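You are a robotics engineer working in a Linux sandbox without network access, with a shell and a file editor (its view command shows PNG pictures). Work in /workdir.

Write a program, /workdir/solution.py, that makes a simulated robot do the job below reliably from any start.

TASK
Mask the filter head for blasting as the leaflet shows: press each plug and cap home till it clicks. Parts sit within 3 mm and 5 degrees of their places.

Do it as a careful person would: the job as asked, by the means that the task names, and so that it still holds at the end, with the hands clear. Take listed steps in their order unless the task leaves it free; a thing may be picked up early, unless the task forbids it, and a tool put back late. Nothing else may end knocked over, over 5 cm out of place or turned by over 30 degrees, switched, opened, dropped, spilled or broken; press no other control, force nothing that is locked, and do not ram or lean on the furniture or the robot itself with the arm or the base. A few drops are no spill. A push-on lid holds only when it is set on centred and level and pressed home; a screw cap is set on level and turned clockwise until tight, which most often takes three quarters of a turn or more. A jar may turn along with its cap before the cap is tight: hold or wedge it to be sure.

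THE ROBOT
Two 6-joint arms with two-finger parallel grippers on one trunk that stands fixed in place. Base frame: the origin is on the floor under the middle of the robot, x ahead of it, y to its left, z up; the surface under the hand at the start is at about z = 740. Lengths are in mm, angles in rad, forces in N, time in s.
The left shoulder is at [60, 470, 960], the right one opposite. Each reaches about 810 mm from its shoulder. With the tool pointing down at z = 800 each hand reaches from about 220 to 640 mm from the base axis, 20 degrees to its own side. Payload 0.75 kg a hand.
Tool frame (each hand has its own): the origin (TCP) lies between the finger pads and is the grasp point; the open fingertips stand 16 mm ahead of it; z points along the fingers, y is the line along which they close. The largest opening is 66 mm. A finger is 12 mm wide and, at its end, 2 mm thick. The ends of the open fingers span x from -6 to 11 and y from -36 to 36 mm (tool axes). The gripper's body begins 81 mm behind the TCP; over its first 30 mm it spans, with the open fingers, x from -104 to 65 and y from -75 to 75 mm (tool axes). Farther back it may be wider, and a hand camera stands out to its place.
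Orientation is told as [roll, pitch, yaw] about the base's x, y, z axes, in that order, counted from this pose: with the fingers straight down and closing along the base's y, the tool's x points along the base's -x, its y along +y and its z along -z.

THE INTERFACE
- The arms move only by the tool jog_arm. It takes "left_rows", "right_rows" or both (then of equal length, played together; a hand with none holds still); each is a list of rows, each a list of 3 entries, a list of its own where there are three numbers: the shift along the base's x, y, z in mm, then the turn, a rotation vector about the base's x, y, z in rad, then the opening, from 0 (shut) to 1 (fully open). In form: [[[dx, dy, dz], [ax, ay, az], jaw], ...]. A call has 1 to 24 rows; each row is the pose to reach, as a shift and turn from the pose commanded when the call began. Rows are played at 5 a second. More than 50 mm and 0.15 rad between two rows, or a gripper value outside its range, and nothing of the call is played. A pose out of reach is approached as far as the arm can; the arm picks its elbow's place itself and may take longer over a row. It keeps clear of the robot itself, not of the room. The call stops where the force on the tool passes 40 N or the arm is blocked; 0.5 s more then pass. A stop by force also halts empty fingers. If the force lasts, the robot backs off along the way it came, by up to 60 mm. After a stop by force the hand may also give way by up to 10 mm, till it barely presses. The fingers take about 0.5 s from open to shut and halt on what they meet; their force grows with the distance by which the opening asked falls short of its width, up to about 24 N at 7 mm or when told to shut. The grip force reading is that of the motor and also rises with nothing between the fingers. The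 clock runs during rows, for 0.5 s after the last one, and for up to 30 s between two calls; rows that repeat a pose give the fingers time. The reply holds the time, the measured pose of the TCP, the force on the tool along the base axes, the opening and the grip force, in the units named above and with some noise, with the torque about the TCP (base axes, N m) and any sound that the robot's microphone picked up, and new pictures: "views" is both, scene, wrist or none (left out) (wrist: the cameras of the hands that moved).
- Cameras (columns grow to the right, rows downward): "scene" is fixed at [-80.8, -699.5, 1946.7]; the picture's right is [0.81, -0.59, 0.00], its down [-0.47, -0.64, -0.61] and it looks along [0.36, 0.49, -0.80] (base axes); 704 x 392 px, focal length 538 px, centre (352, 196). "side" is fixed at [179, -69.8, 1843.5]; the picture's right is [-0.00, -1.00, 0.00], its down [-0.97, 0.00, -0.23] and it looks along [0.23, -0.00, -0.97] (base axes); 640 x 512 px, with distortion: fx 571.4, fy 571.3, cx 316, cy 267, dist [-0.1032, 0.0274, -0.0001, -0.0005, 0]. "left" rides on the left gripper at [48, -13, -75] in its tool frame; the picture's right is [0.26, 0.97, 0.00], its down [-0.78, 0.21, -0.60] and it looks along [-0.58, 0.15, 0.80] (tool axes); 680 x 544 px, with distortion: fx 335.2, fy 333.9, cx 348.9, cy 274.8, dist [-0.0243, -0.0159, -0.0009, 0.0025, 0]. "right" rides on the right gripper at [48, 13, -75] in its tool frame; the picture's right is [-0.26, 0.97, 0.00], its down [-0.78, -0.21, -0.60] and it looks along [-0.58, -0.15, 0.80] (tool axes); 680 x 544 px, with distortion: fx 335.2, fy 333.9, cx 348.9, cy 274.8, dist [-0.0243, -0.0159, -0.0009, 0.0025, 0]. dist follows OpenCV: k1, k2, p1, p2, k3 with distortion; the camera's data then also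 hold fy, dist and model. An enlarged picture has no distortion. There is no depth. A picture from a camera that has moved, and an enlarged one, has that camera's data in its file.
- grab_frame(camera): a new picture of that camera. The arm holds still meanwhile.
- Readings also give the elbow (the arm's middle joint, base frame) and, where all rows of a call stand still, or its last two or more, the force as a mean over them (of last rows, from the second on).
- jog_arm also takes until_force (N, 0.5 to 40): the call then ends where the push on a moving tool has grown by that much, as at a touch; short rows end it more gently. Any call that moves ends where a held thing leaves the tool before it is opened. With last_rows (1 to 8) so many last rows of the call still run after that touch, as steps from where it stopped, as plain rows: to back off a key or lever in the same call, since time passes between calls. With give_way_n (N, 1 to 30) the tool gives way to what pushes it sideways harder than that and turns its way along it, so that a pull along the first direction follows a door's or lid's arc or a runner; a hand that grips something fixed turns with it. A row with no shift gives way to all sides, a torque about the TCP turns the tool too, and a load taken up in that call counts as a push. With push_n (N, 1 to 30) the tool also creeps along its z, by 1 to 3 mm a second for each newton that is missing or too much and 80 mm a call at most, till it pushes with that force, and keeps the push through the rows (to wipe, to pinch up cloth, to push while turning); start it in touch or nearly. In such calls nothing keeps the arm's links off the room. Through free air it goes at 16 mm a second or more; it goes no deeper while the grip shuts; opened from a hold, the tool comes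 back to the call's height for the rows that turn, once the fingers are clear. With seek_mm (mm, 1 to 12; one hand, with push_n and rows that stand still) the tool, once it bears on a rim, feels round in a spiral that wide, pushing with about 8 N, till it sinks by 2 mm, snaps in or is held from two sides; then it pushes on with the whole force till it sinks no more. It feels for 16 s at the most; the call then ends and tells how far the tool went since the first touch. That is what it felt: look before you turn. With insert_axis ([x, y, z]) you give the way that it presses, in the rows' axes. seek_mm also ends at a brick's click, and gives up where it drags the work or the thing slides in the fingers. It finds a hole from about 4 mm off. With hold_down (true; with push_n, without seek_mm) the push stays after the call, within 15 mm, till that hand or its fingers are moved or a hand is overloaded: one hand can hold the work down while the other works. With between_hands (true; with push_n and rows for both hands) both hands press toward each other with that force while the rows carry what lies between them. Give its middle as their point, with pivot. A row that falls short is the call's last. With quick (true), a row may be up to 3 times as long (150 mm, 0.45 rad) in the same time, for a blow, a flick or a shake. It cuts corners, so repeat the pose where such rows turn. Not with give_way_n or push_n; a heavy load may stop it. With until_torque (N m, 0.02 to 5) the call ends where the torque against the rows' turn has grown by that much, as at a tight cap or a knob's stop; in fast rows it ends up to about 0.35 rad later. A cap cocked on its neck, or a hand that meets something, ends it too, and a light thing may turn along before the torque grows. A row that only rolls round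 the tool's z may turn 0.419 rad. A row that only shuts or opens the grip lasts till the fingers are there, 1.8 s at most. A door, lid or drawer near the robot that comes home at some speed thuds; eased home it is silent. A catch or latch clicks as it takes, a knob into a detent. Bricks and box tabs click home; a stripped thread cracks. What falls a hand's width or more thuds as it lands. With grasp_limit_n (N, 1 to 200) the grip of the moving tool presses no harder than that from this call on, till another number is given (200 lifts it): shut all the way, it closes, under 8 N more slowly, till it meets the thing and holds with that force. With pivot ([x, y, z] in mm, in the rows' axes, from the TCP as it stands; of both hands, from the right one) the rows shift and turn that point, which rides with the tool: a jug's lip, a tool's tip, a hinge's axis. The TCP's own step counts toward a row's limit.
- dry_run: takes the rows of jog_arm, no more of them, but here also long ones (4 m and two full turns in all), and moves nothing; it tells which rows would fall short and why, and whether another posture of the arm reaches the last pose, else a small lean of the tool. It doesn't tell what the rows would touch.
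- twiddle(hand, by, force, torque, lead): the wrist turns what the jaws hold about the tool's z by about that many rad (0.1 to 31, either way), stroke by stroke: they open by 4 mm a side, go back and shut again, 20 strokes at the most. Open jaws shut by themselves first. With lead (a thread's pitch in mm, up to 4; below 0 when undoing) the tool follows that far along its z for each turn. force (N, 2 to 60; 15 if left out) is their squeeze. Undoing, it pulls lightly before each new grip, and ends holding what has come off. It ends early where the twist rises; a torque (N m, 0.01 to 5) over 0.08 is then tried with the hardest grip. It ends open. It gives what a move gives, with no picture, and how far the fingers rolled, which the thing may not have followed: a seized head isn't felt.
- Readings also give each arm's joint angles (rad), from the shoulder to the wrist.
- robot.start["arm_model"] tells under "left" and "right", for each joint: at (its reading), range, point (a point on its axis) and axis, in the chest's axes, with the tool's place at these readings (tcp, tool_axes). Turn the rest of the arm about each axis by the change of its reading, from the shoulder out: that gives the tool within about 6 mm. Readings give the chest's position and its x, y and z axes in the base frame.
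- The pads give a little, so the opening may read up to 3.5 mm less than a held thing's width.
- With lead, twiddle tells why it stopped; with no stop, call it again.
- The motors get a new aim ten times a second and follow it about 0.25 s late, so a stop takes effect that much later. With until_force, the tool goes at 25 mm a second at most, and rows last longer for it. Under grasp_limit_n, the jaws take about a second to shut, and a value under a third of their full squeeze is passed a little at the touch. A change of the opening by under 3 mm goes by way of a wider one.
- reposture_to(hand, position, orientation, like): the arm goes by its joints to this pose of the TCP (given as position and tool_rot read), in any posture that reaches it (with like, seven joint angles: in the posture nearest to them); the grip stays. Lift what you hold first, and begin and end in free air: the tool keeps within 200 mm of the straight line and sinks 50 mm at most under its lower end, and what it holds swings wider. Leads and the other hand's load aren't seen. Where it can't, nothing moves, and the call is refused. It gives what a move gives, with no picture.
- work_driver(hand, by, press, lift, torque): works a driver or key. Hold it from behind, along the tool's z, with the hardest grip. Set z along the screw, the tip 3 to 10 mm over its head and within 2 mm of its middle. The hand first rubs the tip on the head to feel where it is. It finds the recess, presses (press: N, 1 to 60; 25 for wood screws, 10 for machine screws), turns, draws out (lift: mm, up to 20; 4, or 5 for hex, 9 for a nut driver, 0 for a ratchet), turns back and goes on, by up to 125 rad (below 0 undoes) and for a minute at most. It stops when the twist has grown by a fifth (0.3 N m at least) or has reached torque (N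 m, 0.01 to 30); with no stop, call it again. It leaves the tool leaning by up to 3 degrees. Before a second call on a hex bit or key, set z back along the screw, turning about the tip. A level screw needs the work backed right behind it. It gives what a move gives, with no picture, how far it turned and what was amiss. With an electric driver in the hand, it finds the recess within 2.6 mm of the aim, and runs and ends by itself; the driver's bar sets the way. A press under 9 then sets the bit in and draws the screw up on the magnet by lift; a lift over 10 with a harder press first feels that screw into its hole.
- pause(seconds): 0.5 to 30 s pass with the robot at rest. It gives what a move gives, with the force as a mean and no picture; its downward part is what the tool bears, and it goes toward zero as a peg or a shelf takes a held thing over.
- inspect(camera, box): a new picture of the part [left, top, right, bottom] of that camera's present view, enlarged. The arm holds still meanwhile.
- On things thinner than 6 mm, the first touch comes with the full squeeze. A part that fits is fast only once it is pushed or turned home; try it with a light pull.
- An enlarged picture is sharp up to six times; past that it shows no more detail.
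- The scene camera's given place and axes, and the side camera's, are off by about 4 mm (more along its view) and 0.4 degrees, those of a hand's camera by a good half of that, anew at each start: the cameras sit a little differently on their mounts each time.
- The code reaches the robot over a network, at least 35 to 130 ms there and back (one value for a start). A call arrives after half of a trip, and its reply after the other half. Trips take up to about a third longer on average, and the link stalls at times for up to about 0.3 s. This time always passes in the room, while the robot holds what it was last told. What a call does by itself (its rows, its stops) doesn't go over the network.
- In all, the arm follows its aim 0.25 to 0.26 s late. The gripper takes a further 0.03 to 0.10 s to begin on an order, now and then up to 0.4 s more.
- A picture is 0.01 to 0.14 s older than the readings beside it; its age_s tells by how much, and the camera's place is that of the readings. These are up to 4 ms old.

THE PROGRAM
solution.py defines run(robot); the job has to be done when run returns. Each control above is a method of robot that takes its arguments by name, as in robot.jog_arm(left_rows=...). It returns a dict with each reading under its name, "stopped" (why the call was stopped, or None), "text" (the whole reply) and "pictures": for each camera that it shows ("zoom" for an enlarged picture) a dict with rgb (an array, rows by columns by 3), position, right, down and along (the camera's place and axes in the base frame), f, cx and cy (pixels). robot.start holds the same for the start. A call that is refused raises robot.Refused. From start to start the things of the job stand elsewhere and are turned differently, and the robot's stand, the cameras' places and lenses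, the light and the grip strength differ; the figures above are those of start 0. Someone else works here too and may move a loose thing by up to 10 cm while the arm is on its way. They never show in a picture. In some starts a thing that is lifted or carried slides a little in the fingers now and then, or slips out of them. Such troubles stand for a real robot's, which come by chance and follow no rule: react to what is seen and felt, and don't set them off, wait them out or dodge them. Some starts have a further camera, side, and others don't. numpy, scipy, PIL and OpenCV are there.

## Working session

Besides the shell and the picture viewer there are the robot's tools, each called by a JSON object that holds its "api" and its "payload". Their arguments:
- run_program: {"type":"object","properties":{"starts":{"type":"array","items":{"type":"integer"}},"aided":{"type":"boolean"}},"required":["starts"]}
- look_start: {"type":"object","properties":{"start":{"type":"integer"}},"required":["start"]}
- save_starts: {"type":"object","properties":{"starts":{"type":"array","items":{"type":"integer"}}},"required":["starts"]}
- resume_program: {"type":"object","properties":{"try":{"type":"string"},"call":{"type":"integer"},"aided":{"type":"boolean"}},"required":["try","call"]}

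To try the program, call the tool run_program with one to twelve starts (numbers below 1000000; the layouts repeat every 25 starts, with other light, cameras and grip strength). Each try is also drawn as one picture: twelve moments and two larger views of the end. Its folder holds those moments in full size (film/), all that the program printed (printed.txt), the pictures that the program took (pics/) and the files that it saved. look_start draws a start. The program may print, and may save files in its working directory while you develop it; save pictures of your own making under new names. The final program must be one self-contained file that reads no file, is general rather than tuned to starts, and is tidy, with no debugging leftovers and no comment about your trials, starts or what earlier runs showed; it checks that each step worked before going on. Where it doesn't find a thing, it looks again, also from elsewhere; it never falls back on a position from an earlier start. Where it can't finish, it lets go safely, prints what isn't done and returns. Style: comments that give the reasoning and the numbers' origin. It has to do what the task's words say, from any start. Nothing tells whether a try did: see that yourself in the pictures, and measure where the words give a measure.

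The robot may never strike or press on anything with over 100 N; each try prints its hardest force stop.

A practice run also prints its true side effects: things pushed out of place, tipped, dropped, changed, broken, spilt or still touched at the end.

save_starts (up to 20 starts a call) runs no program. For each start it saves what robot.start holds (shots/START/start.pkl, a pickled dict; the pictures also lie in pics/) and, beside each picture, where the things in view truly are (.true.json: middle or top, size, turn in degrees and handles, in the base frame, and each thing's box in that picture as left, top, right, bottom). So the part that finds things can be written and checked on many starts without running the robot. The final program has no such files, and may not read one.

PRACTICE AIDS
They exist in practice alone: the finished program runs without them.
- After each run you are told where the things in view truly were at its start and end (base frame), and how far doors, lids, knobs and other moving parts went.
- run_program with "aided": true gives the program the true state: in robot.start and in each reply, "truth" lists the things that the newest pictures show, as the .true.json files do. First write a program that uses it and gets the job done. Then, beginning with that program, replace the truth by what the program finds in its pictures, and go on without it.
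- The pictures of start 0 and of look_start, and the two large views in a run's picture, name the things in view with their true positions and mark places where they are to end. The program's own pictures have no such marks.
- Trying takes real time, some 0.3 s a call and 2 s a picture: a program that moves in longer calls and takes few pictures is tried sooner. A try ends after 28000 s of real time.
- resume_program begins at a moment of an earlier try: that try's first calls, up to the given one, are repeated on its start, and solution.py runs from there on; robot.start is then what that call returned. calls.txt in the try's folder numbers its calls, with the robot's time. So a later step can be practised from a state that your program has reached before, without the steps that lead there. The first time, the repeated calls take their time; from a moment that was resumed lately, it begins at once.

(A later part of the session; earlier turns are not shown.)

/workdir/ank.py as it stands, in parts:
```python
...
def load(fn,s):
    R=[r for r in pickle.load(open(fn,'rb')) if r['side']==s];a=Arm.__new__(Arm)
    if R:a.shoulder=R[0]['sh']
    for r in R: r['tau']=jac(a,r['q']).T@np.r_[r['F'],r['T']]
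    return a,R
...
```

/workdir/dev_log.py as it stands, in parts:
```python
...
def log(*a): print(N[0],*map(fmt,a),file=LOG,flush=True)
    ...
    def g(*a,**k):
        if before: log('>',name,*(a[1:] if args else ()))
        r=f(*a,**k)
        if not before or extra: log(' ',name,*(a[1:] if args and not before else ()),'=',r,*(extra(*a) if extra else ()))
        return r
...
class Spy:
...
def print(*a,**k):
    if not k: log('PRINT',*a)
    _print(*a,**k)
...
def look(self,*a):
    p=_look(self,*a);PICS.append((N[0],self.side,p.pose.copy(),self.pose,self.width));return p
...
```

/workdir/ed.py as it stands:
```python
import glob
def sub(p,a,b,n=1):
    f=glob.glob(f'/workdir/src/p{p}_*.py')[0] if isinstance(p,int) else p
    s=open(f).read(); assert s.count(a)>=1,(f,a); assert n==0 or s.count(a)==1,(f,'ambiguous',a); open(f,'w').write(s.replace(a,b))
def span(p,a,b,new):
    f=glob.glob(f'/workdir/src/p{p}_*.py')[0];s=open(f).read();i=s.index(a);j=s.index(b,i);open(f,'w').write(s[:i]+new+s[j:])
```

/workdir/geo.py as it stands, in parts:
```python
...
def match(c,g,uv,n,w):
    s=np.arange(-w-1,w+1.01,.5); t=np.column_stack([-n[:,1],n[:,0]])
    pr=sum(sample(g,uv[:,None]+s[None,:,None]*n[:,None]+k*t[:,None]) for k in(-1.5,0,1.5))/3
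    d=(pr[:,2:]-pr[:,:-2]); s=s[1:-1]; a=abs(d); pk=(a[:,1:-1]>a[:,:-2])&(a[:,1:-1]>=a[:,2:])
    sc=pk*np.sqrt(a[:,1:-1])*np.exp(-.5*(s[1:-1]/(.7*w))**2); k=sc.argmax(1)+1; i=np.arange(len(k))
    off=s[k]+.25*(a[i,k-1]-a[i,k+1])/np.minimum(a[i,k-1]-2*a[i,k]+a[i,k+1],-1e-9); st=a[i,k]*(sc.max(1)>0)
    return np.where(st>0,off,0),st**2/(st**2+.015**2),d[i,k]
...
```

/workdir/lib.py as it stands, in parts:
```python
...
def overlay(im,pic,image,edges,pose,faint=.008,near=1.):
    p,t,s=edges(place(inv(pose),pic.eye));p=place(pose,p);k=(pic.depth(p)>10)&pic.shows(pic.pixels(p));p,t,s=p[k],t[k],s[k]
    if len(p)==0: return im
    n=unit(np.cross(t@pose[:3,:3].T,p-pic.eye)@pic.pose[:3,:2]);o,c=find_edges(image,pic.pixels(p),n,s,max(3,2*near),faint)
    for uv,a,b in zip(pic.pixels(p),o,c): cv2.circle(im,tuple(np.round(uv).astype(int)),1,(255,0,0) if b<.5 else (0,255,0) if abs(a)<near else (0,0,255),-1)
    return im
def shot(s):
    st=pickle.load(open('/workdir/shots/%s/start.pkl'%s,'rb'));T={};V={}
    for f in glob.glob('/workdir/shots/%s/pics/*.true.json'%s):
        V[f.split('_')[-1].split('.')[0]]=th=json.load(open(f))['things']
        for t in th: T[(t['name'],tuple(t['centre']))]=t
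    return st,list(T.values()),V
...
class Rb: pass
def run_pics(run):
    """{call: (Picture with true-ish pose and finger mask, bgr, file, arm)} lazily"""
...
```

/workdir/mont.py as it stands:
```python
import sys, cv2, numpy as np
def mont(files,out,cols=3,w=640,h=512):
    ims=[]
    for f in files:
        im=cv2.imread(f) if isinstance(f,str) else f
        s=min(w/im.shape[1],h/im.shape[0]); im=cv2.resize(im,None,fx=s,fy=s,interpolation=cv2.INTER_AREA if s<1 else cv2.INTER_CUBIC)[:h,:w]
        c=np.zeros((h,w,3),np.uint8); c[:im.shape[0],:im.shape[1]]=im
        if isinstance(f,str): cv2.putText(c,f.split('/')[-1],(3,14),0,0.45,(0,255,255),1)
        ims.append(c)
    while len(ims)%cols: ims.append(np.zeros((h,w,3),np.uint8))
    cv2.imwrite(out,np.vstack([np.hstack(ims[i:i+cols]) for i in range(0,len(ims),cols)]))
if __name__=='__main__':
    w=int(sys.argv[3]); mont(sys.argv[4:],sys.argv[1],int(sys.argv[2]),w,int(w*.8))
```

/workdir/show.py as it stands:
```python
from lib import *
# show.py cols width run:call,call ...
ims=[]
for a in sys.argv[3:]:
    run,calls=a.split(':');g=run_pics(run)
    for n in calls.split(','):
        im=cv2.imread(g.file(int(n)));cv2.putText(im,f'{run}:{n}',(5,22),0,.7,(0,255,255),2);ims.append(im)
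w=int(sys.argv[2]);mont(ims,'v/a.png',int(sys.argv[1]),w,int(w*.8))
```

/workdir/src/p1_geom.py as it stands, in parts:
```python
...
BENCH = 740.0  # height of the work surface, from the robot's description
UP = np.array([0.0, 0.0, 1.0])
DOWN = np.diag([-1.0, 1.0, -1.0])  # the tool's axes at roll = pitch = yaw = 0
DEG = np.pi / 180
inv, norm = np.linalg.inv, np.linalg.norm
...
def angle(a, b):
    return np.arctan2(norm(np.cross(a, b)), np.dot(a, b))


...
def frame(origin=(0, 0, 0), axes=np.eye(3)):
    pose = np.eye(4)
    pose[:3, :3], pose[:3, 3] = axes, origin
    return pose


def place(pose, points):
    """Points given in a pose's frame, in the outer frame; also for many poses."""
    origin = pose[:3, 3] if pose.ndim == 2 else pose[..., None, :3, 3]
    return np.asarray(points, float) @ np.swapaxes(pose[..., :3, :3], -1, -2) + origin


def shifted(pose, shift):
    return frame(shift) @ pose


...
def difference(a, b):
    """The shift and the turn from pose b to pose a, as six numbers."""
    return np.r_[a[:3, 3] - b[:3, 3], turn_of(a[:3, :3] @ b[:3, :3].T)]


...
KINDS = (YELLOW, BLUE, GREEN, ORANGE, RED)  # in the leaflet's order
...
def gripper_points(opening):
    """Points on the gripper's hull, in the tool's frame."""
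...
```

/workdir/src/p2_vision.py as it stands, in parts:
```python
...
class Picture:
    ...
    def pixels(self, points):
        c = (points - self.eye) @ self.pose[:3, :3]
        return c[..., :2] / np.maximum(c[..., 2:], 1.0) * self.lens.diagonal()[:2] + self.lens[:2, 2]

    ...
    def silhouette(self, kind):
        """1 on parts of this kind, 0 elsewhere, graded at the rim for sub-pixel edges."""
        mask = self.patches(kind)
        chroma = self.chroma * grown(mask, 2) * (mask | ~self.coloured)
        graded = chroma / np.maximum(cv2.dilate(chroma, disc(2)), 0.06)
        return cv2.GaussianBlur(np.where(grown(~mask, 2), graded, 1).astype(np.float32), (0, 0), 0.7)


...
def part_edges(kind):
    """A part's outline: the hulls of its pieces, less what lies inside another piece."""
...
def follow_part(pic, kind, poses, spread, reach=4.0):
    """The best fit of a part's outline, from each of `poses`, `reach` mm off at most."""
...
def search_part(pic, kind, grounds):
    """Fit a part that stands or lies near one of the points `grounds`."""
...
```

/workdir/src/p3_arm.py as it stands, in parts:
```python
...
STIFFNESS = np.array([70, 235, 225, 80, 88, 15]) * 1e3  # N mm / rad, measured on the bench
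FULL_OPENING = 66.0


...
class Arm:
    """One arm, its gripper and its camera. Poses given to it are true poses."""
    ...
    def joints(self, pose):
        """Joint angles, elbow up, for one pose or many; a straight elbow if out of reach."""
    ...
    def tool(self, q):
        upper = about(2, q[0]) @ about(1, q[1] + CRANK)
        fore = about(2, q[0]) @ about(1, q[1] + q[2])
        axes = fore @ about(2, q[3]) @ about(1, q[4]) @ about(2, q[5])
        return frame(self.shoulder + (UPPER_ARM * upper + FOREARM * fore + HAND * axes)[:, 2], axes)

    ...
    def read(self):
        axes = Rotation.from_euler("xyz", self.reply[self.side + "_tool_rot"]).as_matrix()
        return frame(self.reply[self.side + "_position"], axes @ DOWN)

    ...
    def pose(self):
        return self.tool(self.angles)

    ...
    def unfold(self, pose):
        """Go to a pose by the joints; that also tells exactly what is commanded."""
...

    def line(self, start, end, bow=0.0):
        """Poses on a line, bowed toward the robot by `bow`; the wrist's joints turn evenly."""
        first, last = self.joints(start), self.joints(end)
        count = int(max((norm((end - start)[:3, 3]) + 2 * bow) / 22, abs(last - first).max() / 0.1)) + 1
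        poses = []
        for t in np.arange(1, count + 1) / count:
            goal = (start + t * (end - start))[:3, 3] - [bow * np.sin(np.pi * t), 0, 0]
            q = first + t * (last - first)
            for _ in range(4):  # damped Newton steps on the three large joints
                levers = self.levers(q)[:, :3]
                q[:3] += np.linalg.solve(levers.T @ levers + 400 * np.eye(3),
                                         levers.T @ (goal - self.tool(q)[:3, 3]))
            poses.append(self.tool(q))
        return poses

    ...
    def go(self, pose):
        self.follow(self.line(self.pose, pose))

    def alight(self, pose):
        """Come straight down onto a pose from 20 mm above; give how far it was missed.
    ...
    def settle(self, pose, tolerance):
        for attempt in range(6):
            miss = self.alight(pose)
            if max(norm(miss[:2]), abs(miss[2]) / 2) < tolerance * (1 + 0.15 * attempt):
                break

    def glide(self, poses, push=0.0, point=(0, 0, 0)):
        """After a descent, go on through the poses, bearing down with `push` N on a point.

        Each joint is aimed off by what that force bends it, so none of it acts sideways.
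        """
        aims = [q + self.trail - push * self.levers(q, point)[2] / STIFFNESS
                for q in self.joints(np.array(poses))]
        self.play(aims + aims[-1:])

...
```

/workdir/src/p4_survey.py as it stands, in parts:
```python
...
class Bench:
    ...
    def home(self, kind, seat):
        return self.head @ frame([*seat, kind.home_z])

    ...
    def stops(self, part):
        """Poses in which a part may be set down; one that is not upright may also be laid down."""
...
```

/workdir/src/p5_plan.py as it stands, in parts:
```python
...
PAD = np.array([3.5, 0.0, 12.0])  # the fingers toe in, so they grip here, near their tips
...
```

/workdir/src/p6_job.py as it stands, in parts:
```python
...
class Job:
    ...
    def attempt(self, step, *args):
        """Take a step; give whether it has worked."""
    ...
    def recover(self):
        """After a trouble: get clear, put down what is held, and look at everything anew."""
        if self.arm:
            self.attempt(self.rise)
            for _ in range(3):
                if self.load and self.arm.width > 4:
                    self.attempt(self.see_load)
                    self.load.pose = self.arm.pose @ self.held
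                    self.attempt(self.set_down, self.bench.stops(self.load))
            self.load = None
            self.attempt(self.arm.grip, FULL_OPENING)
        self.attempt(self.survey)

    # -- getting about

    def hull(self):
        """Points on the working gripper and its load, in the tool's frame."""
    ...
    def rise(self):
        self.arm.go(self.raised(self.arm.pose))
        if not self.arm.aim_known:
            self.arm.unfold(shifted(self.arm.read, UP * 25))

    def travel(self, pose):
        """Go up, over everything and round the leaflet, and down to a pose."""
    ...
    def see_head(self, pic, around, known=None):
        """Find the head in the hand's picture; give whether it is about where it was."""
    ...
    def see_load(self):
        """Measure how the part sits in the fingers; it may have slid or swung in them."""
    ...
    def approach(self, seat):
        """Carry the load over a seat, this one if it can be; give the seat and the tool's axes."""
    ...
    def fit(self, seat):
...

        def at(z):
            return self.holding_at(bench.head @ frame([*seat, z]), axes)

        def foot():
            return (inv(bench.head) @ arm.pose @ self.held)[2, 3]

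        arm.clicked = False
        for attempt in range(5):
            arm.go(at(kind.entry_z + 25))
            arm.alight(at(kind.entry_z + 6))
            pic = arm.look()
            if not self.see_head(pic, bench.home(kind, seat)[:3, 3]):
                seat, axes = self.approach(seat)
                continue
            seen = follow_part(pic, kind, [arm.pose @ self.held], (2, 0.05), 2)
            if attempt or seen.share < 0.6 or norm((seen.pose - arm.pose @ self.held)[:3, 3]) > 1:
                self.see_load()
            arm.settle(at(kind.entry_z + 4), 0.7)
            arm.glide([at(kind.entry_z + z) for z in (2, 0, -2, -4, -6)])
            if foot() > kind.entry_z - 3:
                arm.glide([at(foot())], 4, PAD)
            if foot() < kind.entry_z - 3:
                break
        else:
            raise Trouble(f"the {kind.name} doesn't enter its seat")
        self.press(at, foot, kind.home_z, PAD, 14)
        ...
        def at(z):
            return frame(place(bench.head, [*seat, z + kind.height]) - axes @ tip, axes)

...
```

View /workdir/v/a.png

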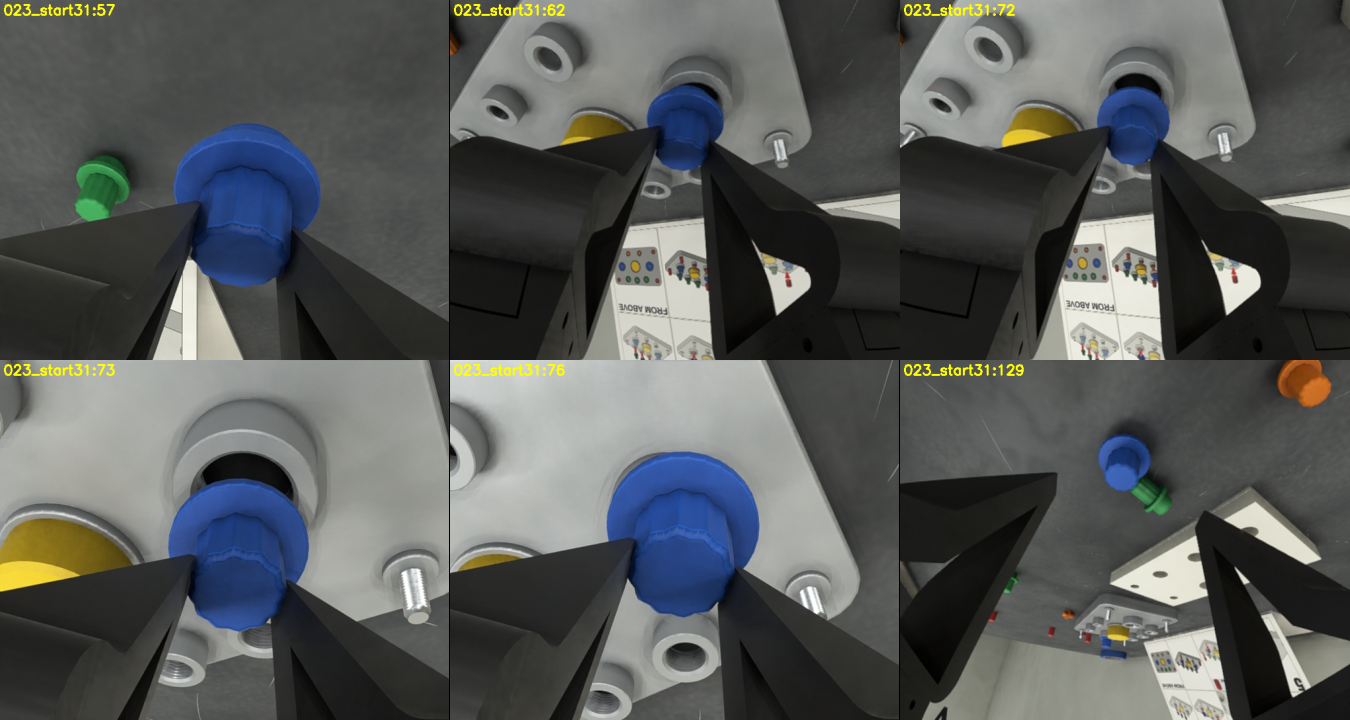

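```bash
cd /workdir && cat > solution.py <<'E'
def run(robot):
    print(robot.start["text"][:2500]); print([k for k in robot.start])
E
python3 - <<'E'
import os;os.chdir('/workdir')
from lib import *
P=pickle.load(open('runs/023_start31/pics.pkl','rb'))
r=Rb();r.start=shot(31)[0];a=Arm(r,'left')
np.set_printoptions(precision=2)
for p in P:
    if 60<p[0]<85: print(p[0],a.joints(p[3]),p[3][:3,3])
E
```

```text
62 [-0.68  0.97  0.87  0.01  0.94 -0.03] [561.88  67.77 817.17]
72 [-0.67  0.97  0.86  0.01  0.94 -0.02] [565.84  70.4  819.36]
73 [-0.67  0.97  0.86  0.01  0.94 -0.02] [565.73  70.43 819.35]
76 [-0.67  1.2   0.26  0.01  1.56 -0.02] [548.61  83.31 844.86]
79 [-1.15  0.83  1.21  0.02  0.99 -0.03] [291.06 -31.57 784.13]
82 [-0.87  0.8   1.27  0.02  0.97 -0.09] [413.03  58.64 783.83]
```

{"api": "resume_program", "payload": {"try": "023_start31", "call": 74, "aided": true}}

```text
start 31: the program ran to its end; ended at 129 s after 0 calls; force stops 0; side effects: mk blue1 is still touched; picture: runs/024_start31/film.png
truly, at the start (base frame, mm): filter head middle [573.0, -7.0, 761.0], turned -80.0 degrees; yellow spigot cap middle [410.0, -79.0, 750.0], turned 41.0 degrees; blue masking plug middle [363.0, 345.0, 756.0], turned 118.0 degrees; blue masking plug middle [616.0, 293.0, 756.0], turned 15.0 degrees; green masking plug middle [674.0, 206.0, 756.0], turned 11.0 degrees; green masking plug middle [398.0, 330.0, 751.0], turned 110.0 degrees; green masking plug middle [332.0, 61.0, 756.0], turned 124.0 degrees; orange masking plug middle [395.0, -11.0, 756.0], turned -71.0 degrees; orange masking plug middle [404.0, 436.0, 756.0], turned 92.0 degrees; red stud cap middle [334.0, -239.0, 752.0], turned 128.0 degrees; red stud cap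 middle [559.0, -179.0, 752.0], turned -156.0 degrees; red stud cap middle [499.0, -274.0, 752.0], turned -37.0 degrees; red stud cap middle [609.0, -254.0, 752.0], turned 71.0 degrees; plug block middle [515.0, 272.0, 749.0], turned -92.0 degrees
truly, at the end (base frame, mm): filter head middle [572.0, -7.0, 761.0], turned -80.0 degrees; yellow spigot cap middle [572.0, -7.0, 777.0], turned 73.0 degrees; blue masking plug middle [363.0, 345.0, 756.0], turned 118.0 degrees; blue masking plug middle [542.0, 80.0, 792.0], turned -5.0 degrees; green masking plug middle [674.0, 206.0, 756.0], turned 11.0 degrees; green masking plug middle [398.0, 330.0, 751.0], turned 110.0 degrees; green masking plug middle [332.0, 61.0, 756.0], turned 124.0 degrees; orange masking plug middle [472.0, -61.0, 749.0], turned -135.0 degrees; orange masking plug middle [404.0, 436.0, 756.0], turned 92.0 degrees; red stud cap middle [334.0, -239.0, 752.0], turned 128.0 degrees; red stud cap middle [559.0, -179.0, 752.0], turned -156.0 degrees; red stud cap middle [499.0, -274.0, 752.0], turned -37.0 degrees; red stud cap middle [609.0, -254.0, 752.0], turned 71.0 degrees; plug block middle [515.0, 272.0, 749.0], turned -92.0 degrees; leaflet middle [851.0, 32.0, 873.0], turned -86.0 degrees
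t: 128.5
left_position: [545.2, 77.9, 817.5]
left_tool_rot: [0.052, -0.112, -0.667]
left_ft_force: [2.6, -1.2, 3.6]
left_wrist_torque: [0.11, 0.08, -0.06]
left_gripper_width: 20.9
left_gripper_force: 19.7
left_joint angles: [0.698, 1.213, 0.0, 0.339, -0.056, 1.482, 0.035]
left_elbow: [291.2, 275.3, 1008.6]
right_position: [300.3, -469.7, 1001.1]
right_tool_rot: [-0.005, -0.18, 0.0]
right_ft_force: [1.0, 1.2, -0.5]
right_wrist_torque: [-0.04, 0.01, 0.02]
right_gripper_width: 66.1
right_gripper_force: 0.1
right_joint angles: [0.005, -0.496, 0.0, 2.25, -0.007, 1.21, 0.007]
right_elbow: [-30.1, -472.7, 1253.5]
left joints allow a turn about the tool's z of: [2.967, -2.967]
chest position: [-0.3, 0.0, 960.0]
chest axes: [[1.0, 0.0, 0.0001], [0.0, 1.0, 0.0], [-0.0001, 0.0, 1.0]]
['stopped', 'text', 't', 'left_position', 'left_tool_rot', 'left_ft_force', 'left_wrist_torque', 'left_gripper_width', 'left_gripper_force', 'left_joint angles', 'left_elbow', 'right_position', 'right_tool_rot', 'right_ft_force', 'right_wrist_torque', 'right_gripper_width', 'right_gripper_force', 'right_joint angles', 'right_elbow', "left joints allow a turn about the tool's z of", 'chest position', 'chest axes', 'truth', 'pictures', 'arm_model']
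```

```bash
cd /workdir && grep survey runs/023_start31/log.txt | head -2 | cut -c1-520; python3 show.py 3 450 023_start31:13,16,19,25,27,46
```

```text
8   survey = (. .) head <581.8 -2.3 740.0 t0.0> block <521.5 275.5 740.0 t0.0> leaf <752.0 32.0 740.0 t0.0> (y<420.8 -75.0 740.0 t0.0> b<623.6 297.1 740.0 t0.0> b<370.3 348.5 740.0 t0.0> g<682.1 210.7 740.0 t0.0> g<341.5 64.8 740.0 t0.0> g<404.4 333.4 740.0 t0.0> o<405.0 -7.3 740.0 t0.0> o<412.4 440.8 740.0 t0.0> r<620.1 -249.1 740.0 t0.0> r<570.9 -174.8 740.0 t0.0> r<510.3 -269.7 740.0 t0.0> r<345.5 -236.4 740.0 t0.0>)
93   survey = (. .) head <581.6 -2.3 740.0 t0.0> block <521.1 275.5 740.0 t0.0> leaf <752.0 32.0 740.0 t0.0> (b<413.8 63.2 740.0 t0.0> b<370.0 348.5 740.0 t0.0> g<681.9 210.6 740.0 t0.0> g<341.1 64.9 740.0 t0.0> g<404.2 333.3 740.0 t0.0> o<480.5 -55.7 740.0 t0.0> o<412.0 440.8 740.0 t0.0> r<619.7 -249.1 740.0 t0.0> r<570.4 -174.7 740.0 t0.0> r<510.1 -269.8 740.0 t0.0> r<345.1 -236.3 740.0 t0.0>)
```

View /workdir/v/a.png

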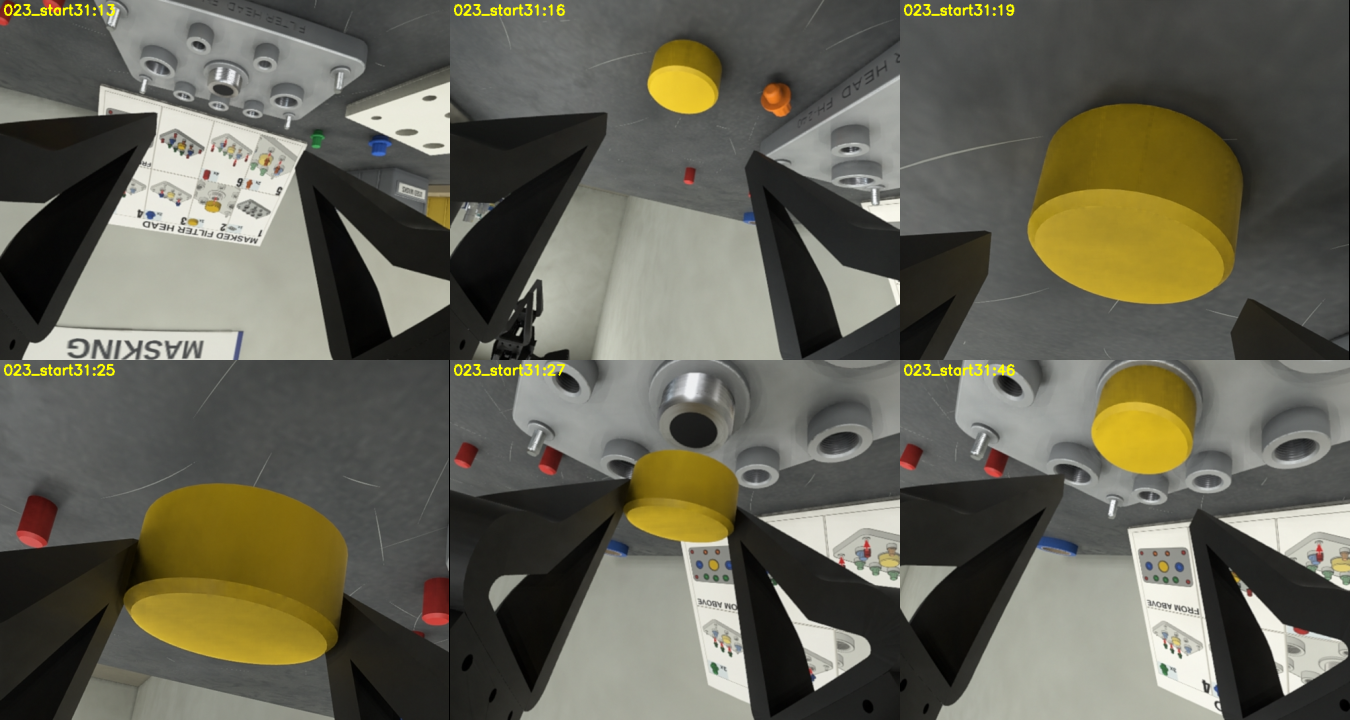

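```bash
cd /workdir && cat > solution.py <<'E'
def run(robot):
    print(robot.start["left_position"],robot.start["left_tool_rot"])
E
python3 - <<'E'
import os;os.chdir('/workdir')
from lib import *
P=pickle.load(open('runs/023_start31/pics.pkl','rb'))
r=Rb();r.start=shot(31)[0];a=Arm(r,'left')
np.set_printoptions(precision=2)
for p in P:
    if p[0]<20: print(p[0],a.joints(p[3]),p[3][:3,3],place(p[3],gripper_points(66))[:,2].min())
E
head -20 runs/023_start31/calls.txt; python3 mont.py v/a.png 2 600 $(ls runs/023_start31/pics/*.png | sort | grep -v "/000" | head -4)
```

```text
10 [-0.31  0.83  1.06 -0.93  1.13  1.64] [580.2 151.1 893.1] 876.1670362797981
13 [-1.17  0.94  0.86  0.89  1.25 -1.61] [429.66 -28.64 891.43] 874.5482743593973
16 [-0.85  0.75  1.39 -0.75  0.51  1.12] [411.46 -33.33 825.41] 807.5668217303952
19 [-0.89  0.94  1.17 -0.71  0.51  1.05] [416.82 -71.57 780.21] 762.401048560759
1 2.0 s reposture_to
2 3.6 s reposture_to
3 6.8 s jog_arm
4 10.0 s jog_arm
5 10.1 s grab_frame
6 10.2 s grab_frame
7 13.5 s jog_arm
8 16.7 s jog_arm
9 25.8 s jog_arm
10 26.6 s jog_arm
11 32.8 s jog_arm
12 35.8 s jog_arm
13 36.5 s jog_arm
14 42.2 s jog_arm
15 44.2 s jog_arm
16 45.0 s jog_arm
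17 47.2 s jog_arm
18 49.2 s jog_arm
19 49.3 s inspect
20 51.5 s jog_arm
```

{"api": "resume_program", "payload": {"try": "023_start31", "call": 13, "aided": true}}

```text
start 31: the program ran to its end; ended at 37 s after 0 calls; force stops 0; side effects: none; picture: runs/025_start31/film.png
truly, at the start (base frame, mm): filter head middle [573.0, -7.0, 761.0], turned -80.0 degrees; yellow spigot cap middle [410.0, -79.0, 750.0], turned 41.0 degrees; blue masking plug middle [363.0, 345.0, 756.0], turned 118.0 degrees; blue masking plug middle [616.0, 293.0, 756.0], turned 15.0 degrees; green masking plug middle [674.0, 206.0, 756.0], turned 11.0 degrees; green masking plug middle [398.0, 330.0, 751.0], turned 110.0 degrees; green masking plug middle [332.0, 61.0, 756.0], turned 124.0 degrees; orange masking plug middle [395.0, -11.0, 756.0], turned -71.0 degrees; orange masking plug middle [404.0, 436.0, 756.0], turned 92.0 degrees; red stud cap middle [334.0, -239.0, 752.0], turned 128.0 degrees; red stud cap middle [559.0, -179.0, 752.0], turned -156.0 degrees; red stud cap middle [499.0, -274.0, 752.0], turned -37.0 degrees; red stud cap middle [609.0, -254.0, 752.0], turned 71.0 degrees; plug block middle [515.0, 272.0, 749.0], turned -92.0 degrees
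truly, at the end (base frame, mm): filter head middle [573.0, -7.0, 761.0], turned -80.0 degrees; yellow spigot cap middle [410.0, -79.0, 750.0], turned 41.0 degrees; blue masking plug middle [363.0, 345.0, 756.0], turned 118.0 degrees; blue masking plug middle [616.0, 293.0, 756.0], turned 15.0 degrees; green masking plug middle [674.0, 206.0, 756.0], turned 11.0 degrees; green masking plug middle [398.0, 330.0, 751.0], turned 110.0 degrees; green masking plug middle [332.0, 61.0, 756.0], turned 124.0 degrees; orange masking plug middle [395.0, -11.0, 756.0], turned -71.0 degrees; orange masking plug middle [404.0, 436.0, 756.0], turned 92.0 degrees; red stud cap middle [334.0, -239.0, 752.0], turned 128.0 degrees; red stud cap middle [559.0, -179.0, 752.0], turned -156.0 degrees; red stud cap middle [499.0, -274.0, 752.0], turned -37.0 degrees; red stud cap middle [609.0, -254.0, 752.0], turned 71.0 degrees; plug block middle [515.0, 272.0, 749.0], turned -92.0 degrees; leaflet middle [851.0, 32.0, 873.0], turned -86.0 degrees
[422.4, -33.2, 894.7] [0.017, -0.897, 0.145]
```

```bash
cd /workdir && cat > t12.py <<'E'
from lib import *
P={p[0]:p for p in pickle.load(open('runs/023_start31/pics.pkl','rb'))}
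r=Rb();r.start=shot(31)[0];j=Job(r);a=j.arm=j.arms[0]
np.set_printoptions(precision=2)
a.offsets=np.array([1.4,-.2,.1,-2.4,-.7,1.2])*DEG
rd=a.tool(a.joints(P[13][3])-a.offsets)
a.reply={'left_position':rd[:3,3],'left_tool_rot':Rotation.from_matrix(rd[:3,:3]@DOWN).as_euler('xyz'),'left_gripper_width':66}
a.aim_known=True;j.bench.leaflet=frame([752,32,740])
def play(aims):
    for q in aims: print(q,a.tool(q)[:3,3],round(place(a.tool(q),gripper_points(66))[:,2].min()))
a.play=play
j.travel(P[16][3])
E
python3 t12.py
```

```text
[-1.2   0.91  0.85  0.94  1.27 -1.63] [423.21 -37.65 914.71] 897
[-1.2   0.91  0.85  0.94  1.27 -1.63] [423.21 -37.65 914.71] 897
[-1.18  0.88  0.87  0.88  1.24 -1.53] [424.82 -36.43 921.13] 904
[-1.17  0.86  0.88  0.82  1.21 -1.43] [424.45 -36.44 918.53] 900
[-1.15  0.85  0.9   0.76  1.18 -1.33] [424.04 -36.45 915.91] 897
[-1.14  0.83  0.91  0.7   1.16 -1.24] [423.6  -36.47 913.26] 893
[-1.12  0.82  0.93  0.64  1.13 -1.14] [423.13 -36.5  910.59] 890
[-1.11  0.81  0.94  0.58  1.1  -1.04] [422.62 -36.54 907.88] 887
[-1.09  0.8   0.96  0.52  1.08 -0.95] [422.08 -36.59 905.15] 884
[-1.08  0.79  0.97  0.47  1.05 -0.85] [421.51 -36.64 902.38] 881
[-1.06  0.78  0.99  0.41  1.02 -0.75] [420.9  -36.71 899.56] 879
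[-1.04  0.77  1.01  0.35  1.   -0.65] [420.25 -36.79 896.71] 876
[-1.03  0.76  1.02  0.29  0.97 -0.56] [419.56 -36.88 893.8 ] 874
[-1.01  0.75  1.04  0.23  0.95 -0.46] [418.84 -36.97 890.83] 872
[-1.    0.75  1.06  0.17  0.92 -0.36] [418.08 -37.08 887.81] 869
[-0.99  0.74  1.08  0.11  0.89 -0.27] [417.29 -37.19 884.73] 867
[-0.97  0.74  1.1   0.06  0.87 -0.17] [416.46 -37.32 881.61] 863
[-0.96  0.73  1.12 -0.    0.84 -0.07] [415.59 -37.46 878.45] 859
[-0.95  0.73  1.14 -0.06  0.81  0.02] [414.7  -37.61 875.26] 856
[-0.93  0.73  1.16 -0.12  0.79  0.12] [413.77 -37.78 872.07] 852
[-0.92  0.73  1.18 -0.18  0.76  0.22] [412.81 -37.97 868.89] 848
[-0.91  0.72  1.21 -0.24  0.73  0.32] [411.83 -38.18 865.74] 845
[-0.91  0.72  1.23 -0.3   0.71  0.41] [410.81 -38.42 862.64] 842
[-0.9   0.72  1.25 -0.35  0.68  0.51] [409.77 -38.7  859.6 ] 839
[-0.89  0.72  1.27 -0.41  0.65  0.61] [408.69 -39.02 856.62] 836
[-0.89  0.72  1.3  -0.47  0.63  0.7 ] [407.57 -39.39 853.72] 834
[-0.88  0.72  1.32 -0.53  0.6   0.8 ] [406.38 -39.82 850.88] 832
[-0.88  0.72  1.34 -0.59  0.58  0.9 ] [405.13 -40.32 848.1 ] 829
[-0.88  0.72  1.36 -0.65  0.55  0.99] [403.79 -40.9  845.38] 828
[-0.88  0.72  1.38 -0.71  0.52  1.09] [402.38 -41.55 842.7 ] 824
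[-0.88  0.74  1.38 -0.71  0.52  1.1 ] [401.19 -41.52 831.68] 813
```

{"api": "resume_program", "payload": {"try": "023_start31", "call": 14, "aided": true}}

```text
start 31: the program ran to its end; ended at 42 s after 0 calls; force stops 0; side effects: none; picture: runs/026_start31/film.png
truly, at the start (base frame, mm): filter head middle [573.0, -7.0, 761.0], turned -80.0 degrees; yellow spigot cap middle [410.0, -79.0, 750.0], turned 41.0 degrees; blue masking plug middle [363.0, 345.0, 756.0], turned 118.0 degrees; blue masking plug middle [616.0, 293.0, 756.0], turned 15.0 degrees; green masking plug middle [674.0, 206.0, 756.0], turned 11.0 degrees; green masking plug middle [398.0, 330.0, 751.0], turned 110.0 degrees; green masking plug middle [332.0, 61.0, 756.0], turned 124.0 degrees; orange masking plug middle [395.0, -11.0, 756.0], turned -71.0 degrees; orange masking plug middle [404.0, 436.0, 756.0], turned 92.0 degrees; red stud cap middle [334.0, -239.0, 752.0], turned 128.0 degrees; red stud cap middle [559.0, -179.0, 752.0], turned -156.0 degrees; red stud cap middle [499.0, -274.0, 752.0], turned -37.0 degrees; red stud cap middle [609.0, -254.0, 752.0], turned 71.0 degrees; plug block middle [515.0, 272.0, 749.0], turned -92.0 degrees
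truly, at the end (base frame, mm): filter head middle [573.0, -7.0, 761.0], turned -80.0 degrees; yellow spigot cap middle [410.0, -79.0, 750.0], turned 41.0 degrees; blue masking plug middle [363.0, 345.0, 756.0], turned 118.0 degrees; blue masking plug middle [616.0, 293.0, 756.0], turned 15.0 degrees; green masking plug middle [674.0, 206.0, 756.0], turned 11.0 degrees; green masking plug middle [398.0, 330.0, 751.0], turned 110.0 degrees; green masking plug middle [332.0, 61.0, 756.0], turned 124.0 degrees; orange masking plug middle [395.0, -11.0, 756.0], turned -71.0 degrees; orange masking plug middle [404.0, 436.0, 756.0], turned 92.0 degrees; red stud cap middle [334.0, -239.0, 752.0], turned 128.0 degrees; red stud cap middle [559.0, -179.0, 752.0], turned -156.0 degrees; red stud cap middle [499.0, -274.0, 752.0], turned -37.0 degrees; red stud cap middle [609.0, -254.0, 752.0], turned 71.0 degrees; plug block middle [515.0, 272.0, 749.0], turned -92.0 degrees; leaflet middle [851.0, 32.0, 873.0], turned -86.0 degrees
[405.7, -35.7, 835.5] [-0.091, -0.519, -1.161]
```

```bash
cd /workdir
python3 - <<'E'
import os;os.chdir('/workdir')
from lib import *
st=shot(31)[0]
for s in('left','right'): print(st['arm_model'][s]['range'])
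E
awk '$1>=100 && $1<=150' runs/023_start27/log.txt | grep -v alight | cut -c1-330 | head -30; for d in runs/023_*; do python3 - $d <<'E'
import sys,re
L=open(sys.argv[1]+'/log.txt').read().split('\n');prev=None;out=[]
for l in L:
    if '> pick' in l: prev=None
    m=re.match(r'(\d+)\s+see_load = None <(\S+) (\S+) (\S+) t(\S+)>',l)
    if m:
        v=[float(x) for x in m.groups()[1:]]
        if prev and max(abs(a-b) for a,b in zip(v,prev))>2.5: out.append((m.group(1),[round(a-b,1) for a,b in zip(v,prev)]))
        prev=v
print(sys.argv[1],out)
E
done
```

```text
[[-3.05433, 3.05433], [-1.81514, 1.22173], [0.0, 0.0], [0.03491, 3.10669], [-3.05433, 3.05433], [-1.8326, 2.19911], [-3.05433, 3.05433]]
[[-3.05433, 3.05433], [-1.81514, 1.22173], [0.0, 0.0], [0.03491, 3.10669], [-3.05433, 3.05433], [-1.8326, 2.19911], [-3.05433, 3.05433]]
102   follow_part = Fit<301.3 76.5 736.0 t0.3> 111 0.89
102   route = Move 0.1 right <298.7 72.0 778.4 t155.0> q[ 1.2 0.8 1.4 -0. 0.5 0. ] -> (74, 0) <576.5 -75.0 765.0 t0.0>
102 > pick b<299.5 73.7 740.0 t0.0> <298.7 72.0 778.4 t155.0>
105   follow_part = Fit<300.5 75.3 738.3 t0.6> 108 0.84
108   lower = None [-0.3 -0.9 -0.1]
109   grip 0.0 20.8 [ 0. -0.3 -0.2]
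111   follow_part = Fit<300.7 75.0 811.8 t1.3> 78 0.85
111   see_load = None <13.0 -0.6 35.4 t155.6> 20.8
111 > fit (74 0)
113   see_head = True Fit<578.2 -0.9 741.4 t0.2> 334 0.91
116   see_head = True Fit<577.5 -1.3 740.3 t0.0> 184 0.86
116   follow_part = Fit<578.4 -76.6 777.6 t3.1> 75 0.81
121   press = None 24.8 True 4
122   grip 48.0 47.6 [-0.3 -0.2 -0.7]
124   see_head = True Fit<577.6 -0.9 739.7 t0.0> 310 0.88
124   follow_part = Fit<579.3 -75.1 765.0 t1.5> 80 0.63
124   follow_part = Fit<582.4 -74.3 763.0 t1.5> 98 0.79
124 > advance green plug
124   route = Move 1.3 right <407.9 145.5 777.0 t135.0> q[ 1.1 1.1 0.9 -0.4 0.4 0.5] -> (48, 54) <633.3 -46.9 764.9 t0.0>
126   follow_part = Fit<413.6 146.8 744.3 t56.8> 79 0.66
126   route = Move 7.5 left <437.3 167.7 765.5 t144.4> q[-0.5 0.9 1.2 -0.5 1.4 -1.1] -> None <385.0 120.0 740.0 t0.0>
130   follow_part = Fit<414.9 154.1 737.4 t1.6> 93 0.87
130   route = Move 2.1 right <412.7 149.9 777.0 t135.0> q[ 1.1 1.1 0.8 -0.3 0.4 0.5] -> (48, 54) <633.3 -46.9 764.9 t0.0>
134   follow_part = Fit<413.6 145.9 745.0 t59.8> 73 0.61
134   route = Move inf right <406.9 139.4 744.3 t54.9> q[ 1.1 1.9 0.2 -2.8 1.2 2.8] -> (48, 54) <633.3 -46.9 764.9 t0.0>
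134 PRINT After 3 parts: there is no way to take the green plug to its seat
134 > recover
136   grip 66.0 65.4 [ 0.1 -0. 0.2]
144   find_head = True Fit<567.2 -7.7 739.8 t1.2> 652 0.84
144   survey = (. .) head <567.6 -7.4 740.0 t0.0> block <530.8 281.2 740.0 t0.0> leaf <696.0 32.0 740.0 t0.0> (g<412.8 145.1 746.7 t64.9> g<663.2 399.5 740.0 t0.0> g<392.0 32.8 740.0 t0.0> o<552.1 437.8 740.0 t0.0> o<650.8 153.2 740.0 t0.0> r<448.1 -54.9 740.0 t0.0> r<706.3 -213.5 740.0 t0.0> r<574.7 -249.2 740.0 t0.0> r<634.6 -
runs/023_start10 [('70', [1.1, 0.1, 5.2, -0.2])]
runs/023_start11 []
runs/023_start15 []
runs/023_start17 []
runs/023_start18 [('217', [0.5, -0.1, 2.9, -0.5])]
runs/023_start2 []
runs/023_start20 []
runs/023_start27 []
runs/023_start31 [('73', [-5.7, -0.2, 6.7, 14.9])]
runs/023_start41 []
runs/023_start44 []
runs/023_start9 []
```

```bash
cd /workdir && awk '$1>=144 && $1<=175' runs/023_start27/log.txt | grep -v -E "alight|survey" | cut -c1-200 | head -20; cat > t13.py <<'E'
from lib import *
# t13.py run call kindletter x y
run=sys.argv[1];g=run_pics(run);ims=[]
for n in sys.argv[2].split(','):
    pic,im,f,a=g(int(n));kind=[k for k in KINDS if k.name[0]==sys.argv[3]][0];p=np.array([float(sys.argv[4]),float(sys.argv[5]),740])
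    fit=search_part(pic,kind,[p]);print(n,fit.pose[:3,3],angle(fit.pose[:3,2],UP)/DEG,fit.hits,fit.share)
    u,v=pic.pixels(p+UP*16).astype(int);r=70
    sil=pic.silhouette(kind)
    for img in(im.copy(),overlay(im.copy(),pic,sil,part_edges(kind),fit.pose,.08),np.dstack([sil*255]*2+[pic.hidden*255]).astype(np.uint8)):
        ims.append(np.pad(img,((r,r),(r,r),(0,0)))[v:v+2*r,u:u+2*r])
mont(ims,'v/a.png',3,350,350)
E
python3 t13.py 023_start27 126,134 g 413 148
```

```text
144   find_head = True Fit<567.2 -7.7 739.8 t1.2> 652 0.84
144 > advance green plug
144   route = Move 1.3 right <386.9 32.8 777.4 t140.0> q[ 1.2 1. 1.1 -0.8 0.9 1.7] -> (48, 54) <623.2 -53.6 765.0 t0.0>
147   follow_part = Fit<407.0 35.7 736.0 t1.9> 101 0.83
147   route = Move 0.7 right <397.0 35.9 777.4 t140.0> q[ 1.2 1. 1.1 -0.8 0.9 1.6] -> (48, 54) <623.2 -53.6 765.0 t0.0>
147 > pick g<402.0 36.1 740.0 t0.0> <397.0 35.9 777.4 t140.0>
150   follow_part = Fit<402.0 36.1 740.0 t0.0> 0 0.00
150 PRINT After 3 parts: the green plug has moved
150 > recover
152   grip 66.0 65.5 [-1. -0.2 -0.2]
160   find_head = True Fit<567.2 -7.6 739.6 t1.3> 652 0.85
160 > advance green plug
160   route = Move 1.1 right <422.1 100.6 777.4 t140.0> q[ 1. 1. 1.1 -0.3 0.4 0.4] -> (48, 54) <623.2 -53.6 765.0 t0.0>
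163   follow_part = Fit<438.2 110.7 735.2 t2.7> 98 0.79
163   route = Move 0.6 right <430.8 102.8 777.4 t140.0> q[ 1. 1. 1. -0.2 0.4 0.2] -> (48, 54) <623.2 -53.6 765.0 t0.0>
163 > pick g<433.8 106.8 740.0 t0.0> <430.8 102.8 777.4 t140.0>
166   follow_part = Fit<435.5 109.2 739.4 t1.3> 112 0.87
169   lower = None [-0.8 -1.6 0.2]
170   grip 0.0 14.8 [-0.3 -0. -0.9]
172   follow_part = Fit<435.3 108.1 812.4 t0.5> 64 0.84
126 [425.  157.2 735.3] 2.766753149373872 97.77976989746094 0.7822381591796875
134 [425.  156.8 735.4] 2.747298666431978 92.55437469482422 0.7404349975585938
```

View /workdir/v/a.png

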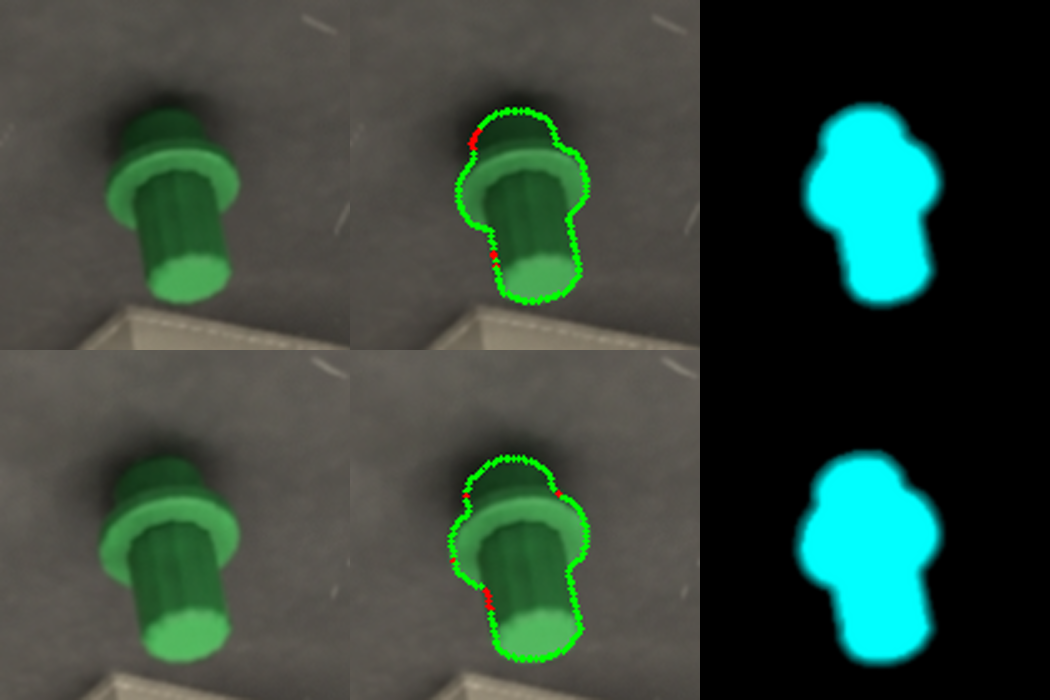

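```bash
cd /workdir && cat > e3.py <<'E'
from ed import *
sub(3,'''FULL_OPENING = 66.0
''','''# Just inside the joints' ranges, and short of a straight elbow or wrist.
LIMITS = np.array([[-3.0, -1.8, 0.3, -3.0, 0.1, -3.0], [3.0, 1.21, 3.0, 3.0, 2.18, 3.0]])
FULL_OPENING = 66.0
''')
sub(3,'''        for q in aims:
''','''        for q in np.clip(aims, *LIMITS):
''')
sub(3,'''    def line(self, start''','''    def regain_aim(self):
        """After a stop, it isn't known what is commanded: lift the arm a little, by its shoulder."""
        self.unfold(self.tool(np.clip(self.joints(self.read) - [0, 0.06, 0, 0, 0, 0], *LIMITS)))

    def line(self, start''')
sub(6,'self.arm.unfold(shifted(self.arm.read, UP * 25))','self.arm.regain_aim()')
span(6,'''        if self.arm:
            self.attempt(self.rise)''','''        self.attempt(self.survey)''','''        if self.arm:
            self.arm.aim_known = False
            self.attempt(self.rise)
            for _ in range(3):
                if self.load and self.arm.width > 4:
                    self.attempt(self.see_load)
                    self.load.pose = self.arm.pose @ self.held
                    self.attempt(self.set_down, self.bench.stops(self.load))
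            if self.load:  # if no camera shows where it has fallen, it is sought under the hand
                self.load.pose = frame([*place(self.arm.pose, PAD)[:2], BENCH])
                self.bench.parts.append(self.load)
                self.load = None
            self.attempt(self.arm.grip, FULL_OPENING)
''')
span(6,'''        for attempt in range(5):
            arm.go(at(kind.entry_z + 25))''','''            arm.settle(at(kind.entry_z + 4)''','''        for attempt in range(6):
            arm.go(at(kind.entry_z + 25))
            arm.alight(at(kind.entry_z + 6))
            pic = arm.look()
            head_seen = self.see_head(pic, bench.home(kind, seat)[:3, 3])
            seen = follow_part(pic, kind, [arm.pose @ self.held], (2, 0.05), 2)
            if attempt or seen.share < 0.6 or norm((seen.pose - arm.pose @ self.held)[:3, 3]) > 1:
                self.see_load()
            change = difference(at(kind.entry_z + 6), arm.pose)
            if not head_seen or norm(change[:3]) > 14 or norm(change[3:]) > 0.12:
                seat, axes = self.approach(seat)  # the head has been moved, or the part has swung
                continue
''')
E
python3 e3.py
cat > dev_drop.py <<'E'


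# ---- practice harness: lets go of parts on purpose to exercise the recovery
JOB=[None];RNG=[None];ARMED=[None];DROPS={};TRUTH=[None];TRUTHS={}
_init=Job.__init__
def init(j,r):
    _init(j,r);JOB[0]=j;RNG[0]=np.random.default_rng(int(abs(r.start['left_position'][0])*1000))
Job.__init__=init
_pick=Job.pick
def pick(j,part,g):
    ARMED[0]=None;_pick(j,part,g);k=part.kind.name[0]
    if DROPS.get(k,0)<dict(y=1,b=1,g=1,o=1,r=3)[k] and part.tilt<.2 and RNG[0].random()<.8:
        ARMED[0]=RNG[0].choice([0,0,1,2,3]);DROPS[k]=DROPS.get(k,0)+1
Job.pick=pick
def jog(s,**k):
    j=JOB[0];key=[n for n in k if n.endswith('rows')][0];rows=k[key];N[0]+=1
    if j and j.load and ARMED[0] is not None and len(rows)>1:
        ARMED[0]-=1
        if ARMED[0]<0:
            ARMED[0]=None;n=RNG[0].integers(1,min(len(rows),19));last=rows[n][:2];o=(j.arm.width+14)/66
            r=dict(s.r.jog_arm(**{key:rows[:n]+[last+[o]]*3+[last+[0]]*2}));r['stopped']='let slip on purpose';log('DROP',j.load.kind,np.array(r[j.arm.side+'_position']))
            return r
    r=s.r.jog_arm(**k)
    if r.get('stopped'): log('STOP',r['stopped'])
    if r.get('truth'): TRUTHS[N[0]]=r['truth'];pickle.dump(TRUTHS,open('truths.pkl','wb'))
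    return r
Spy.jog_arm=jog
E
cat src/p*.py dev_log.py dev_drop.py > solution.py
```

```text
(no output)
```

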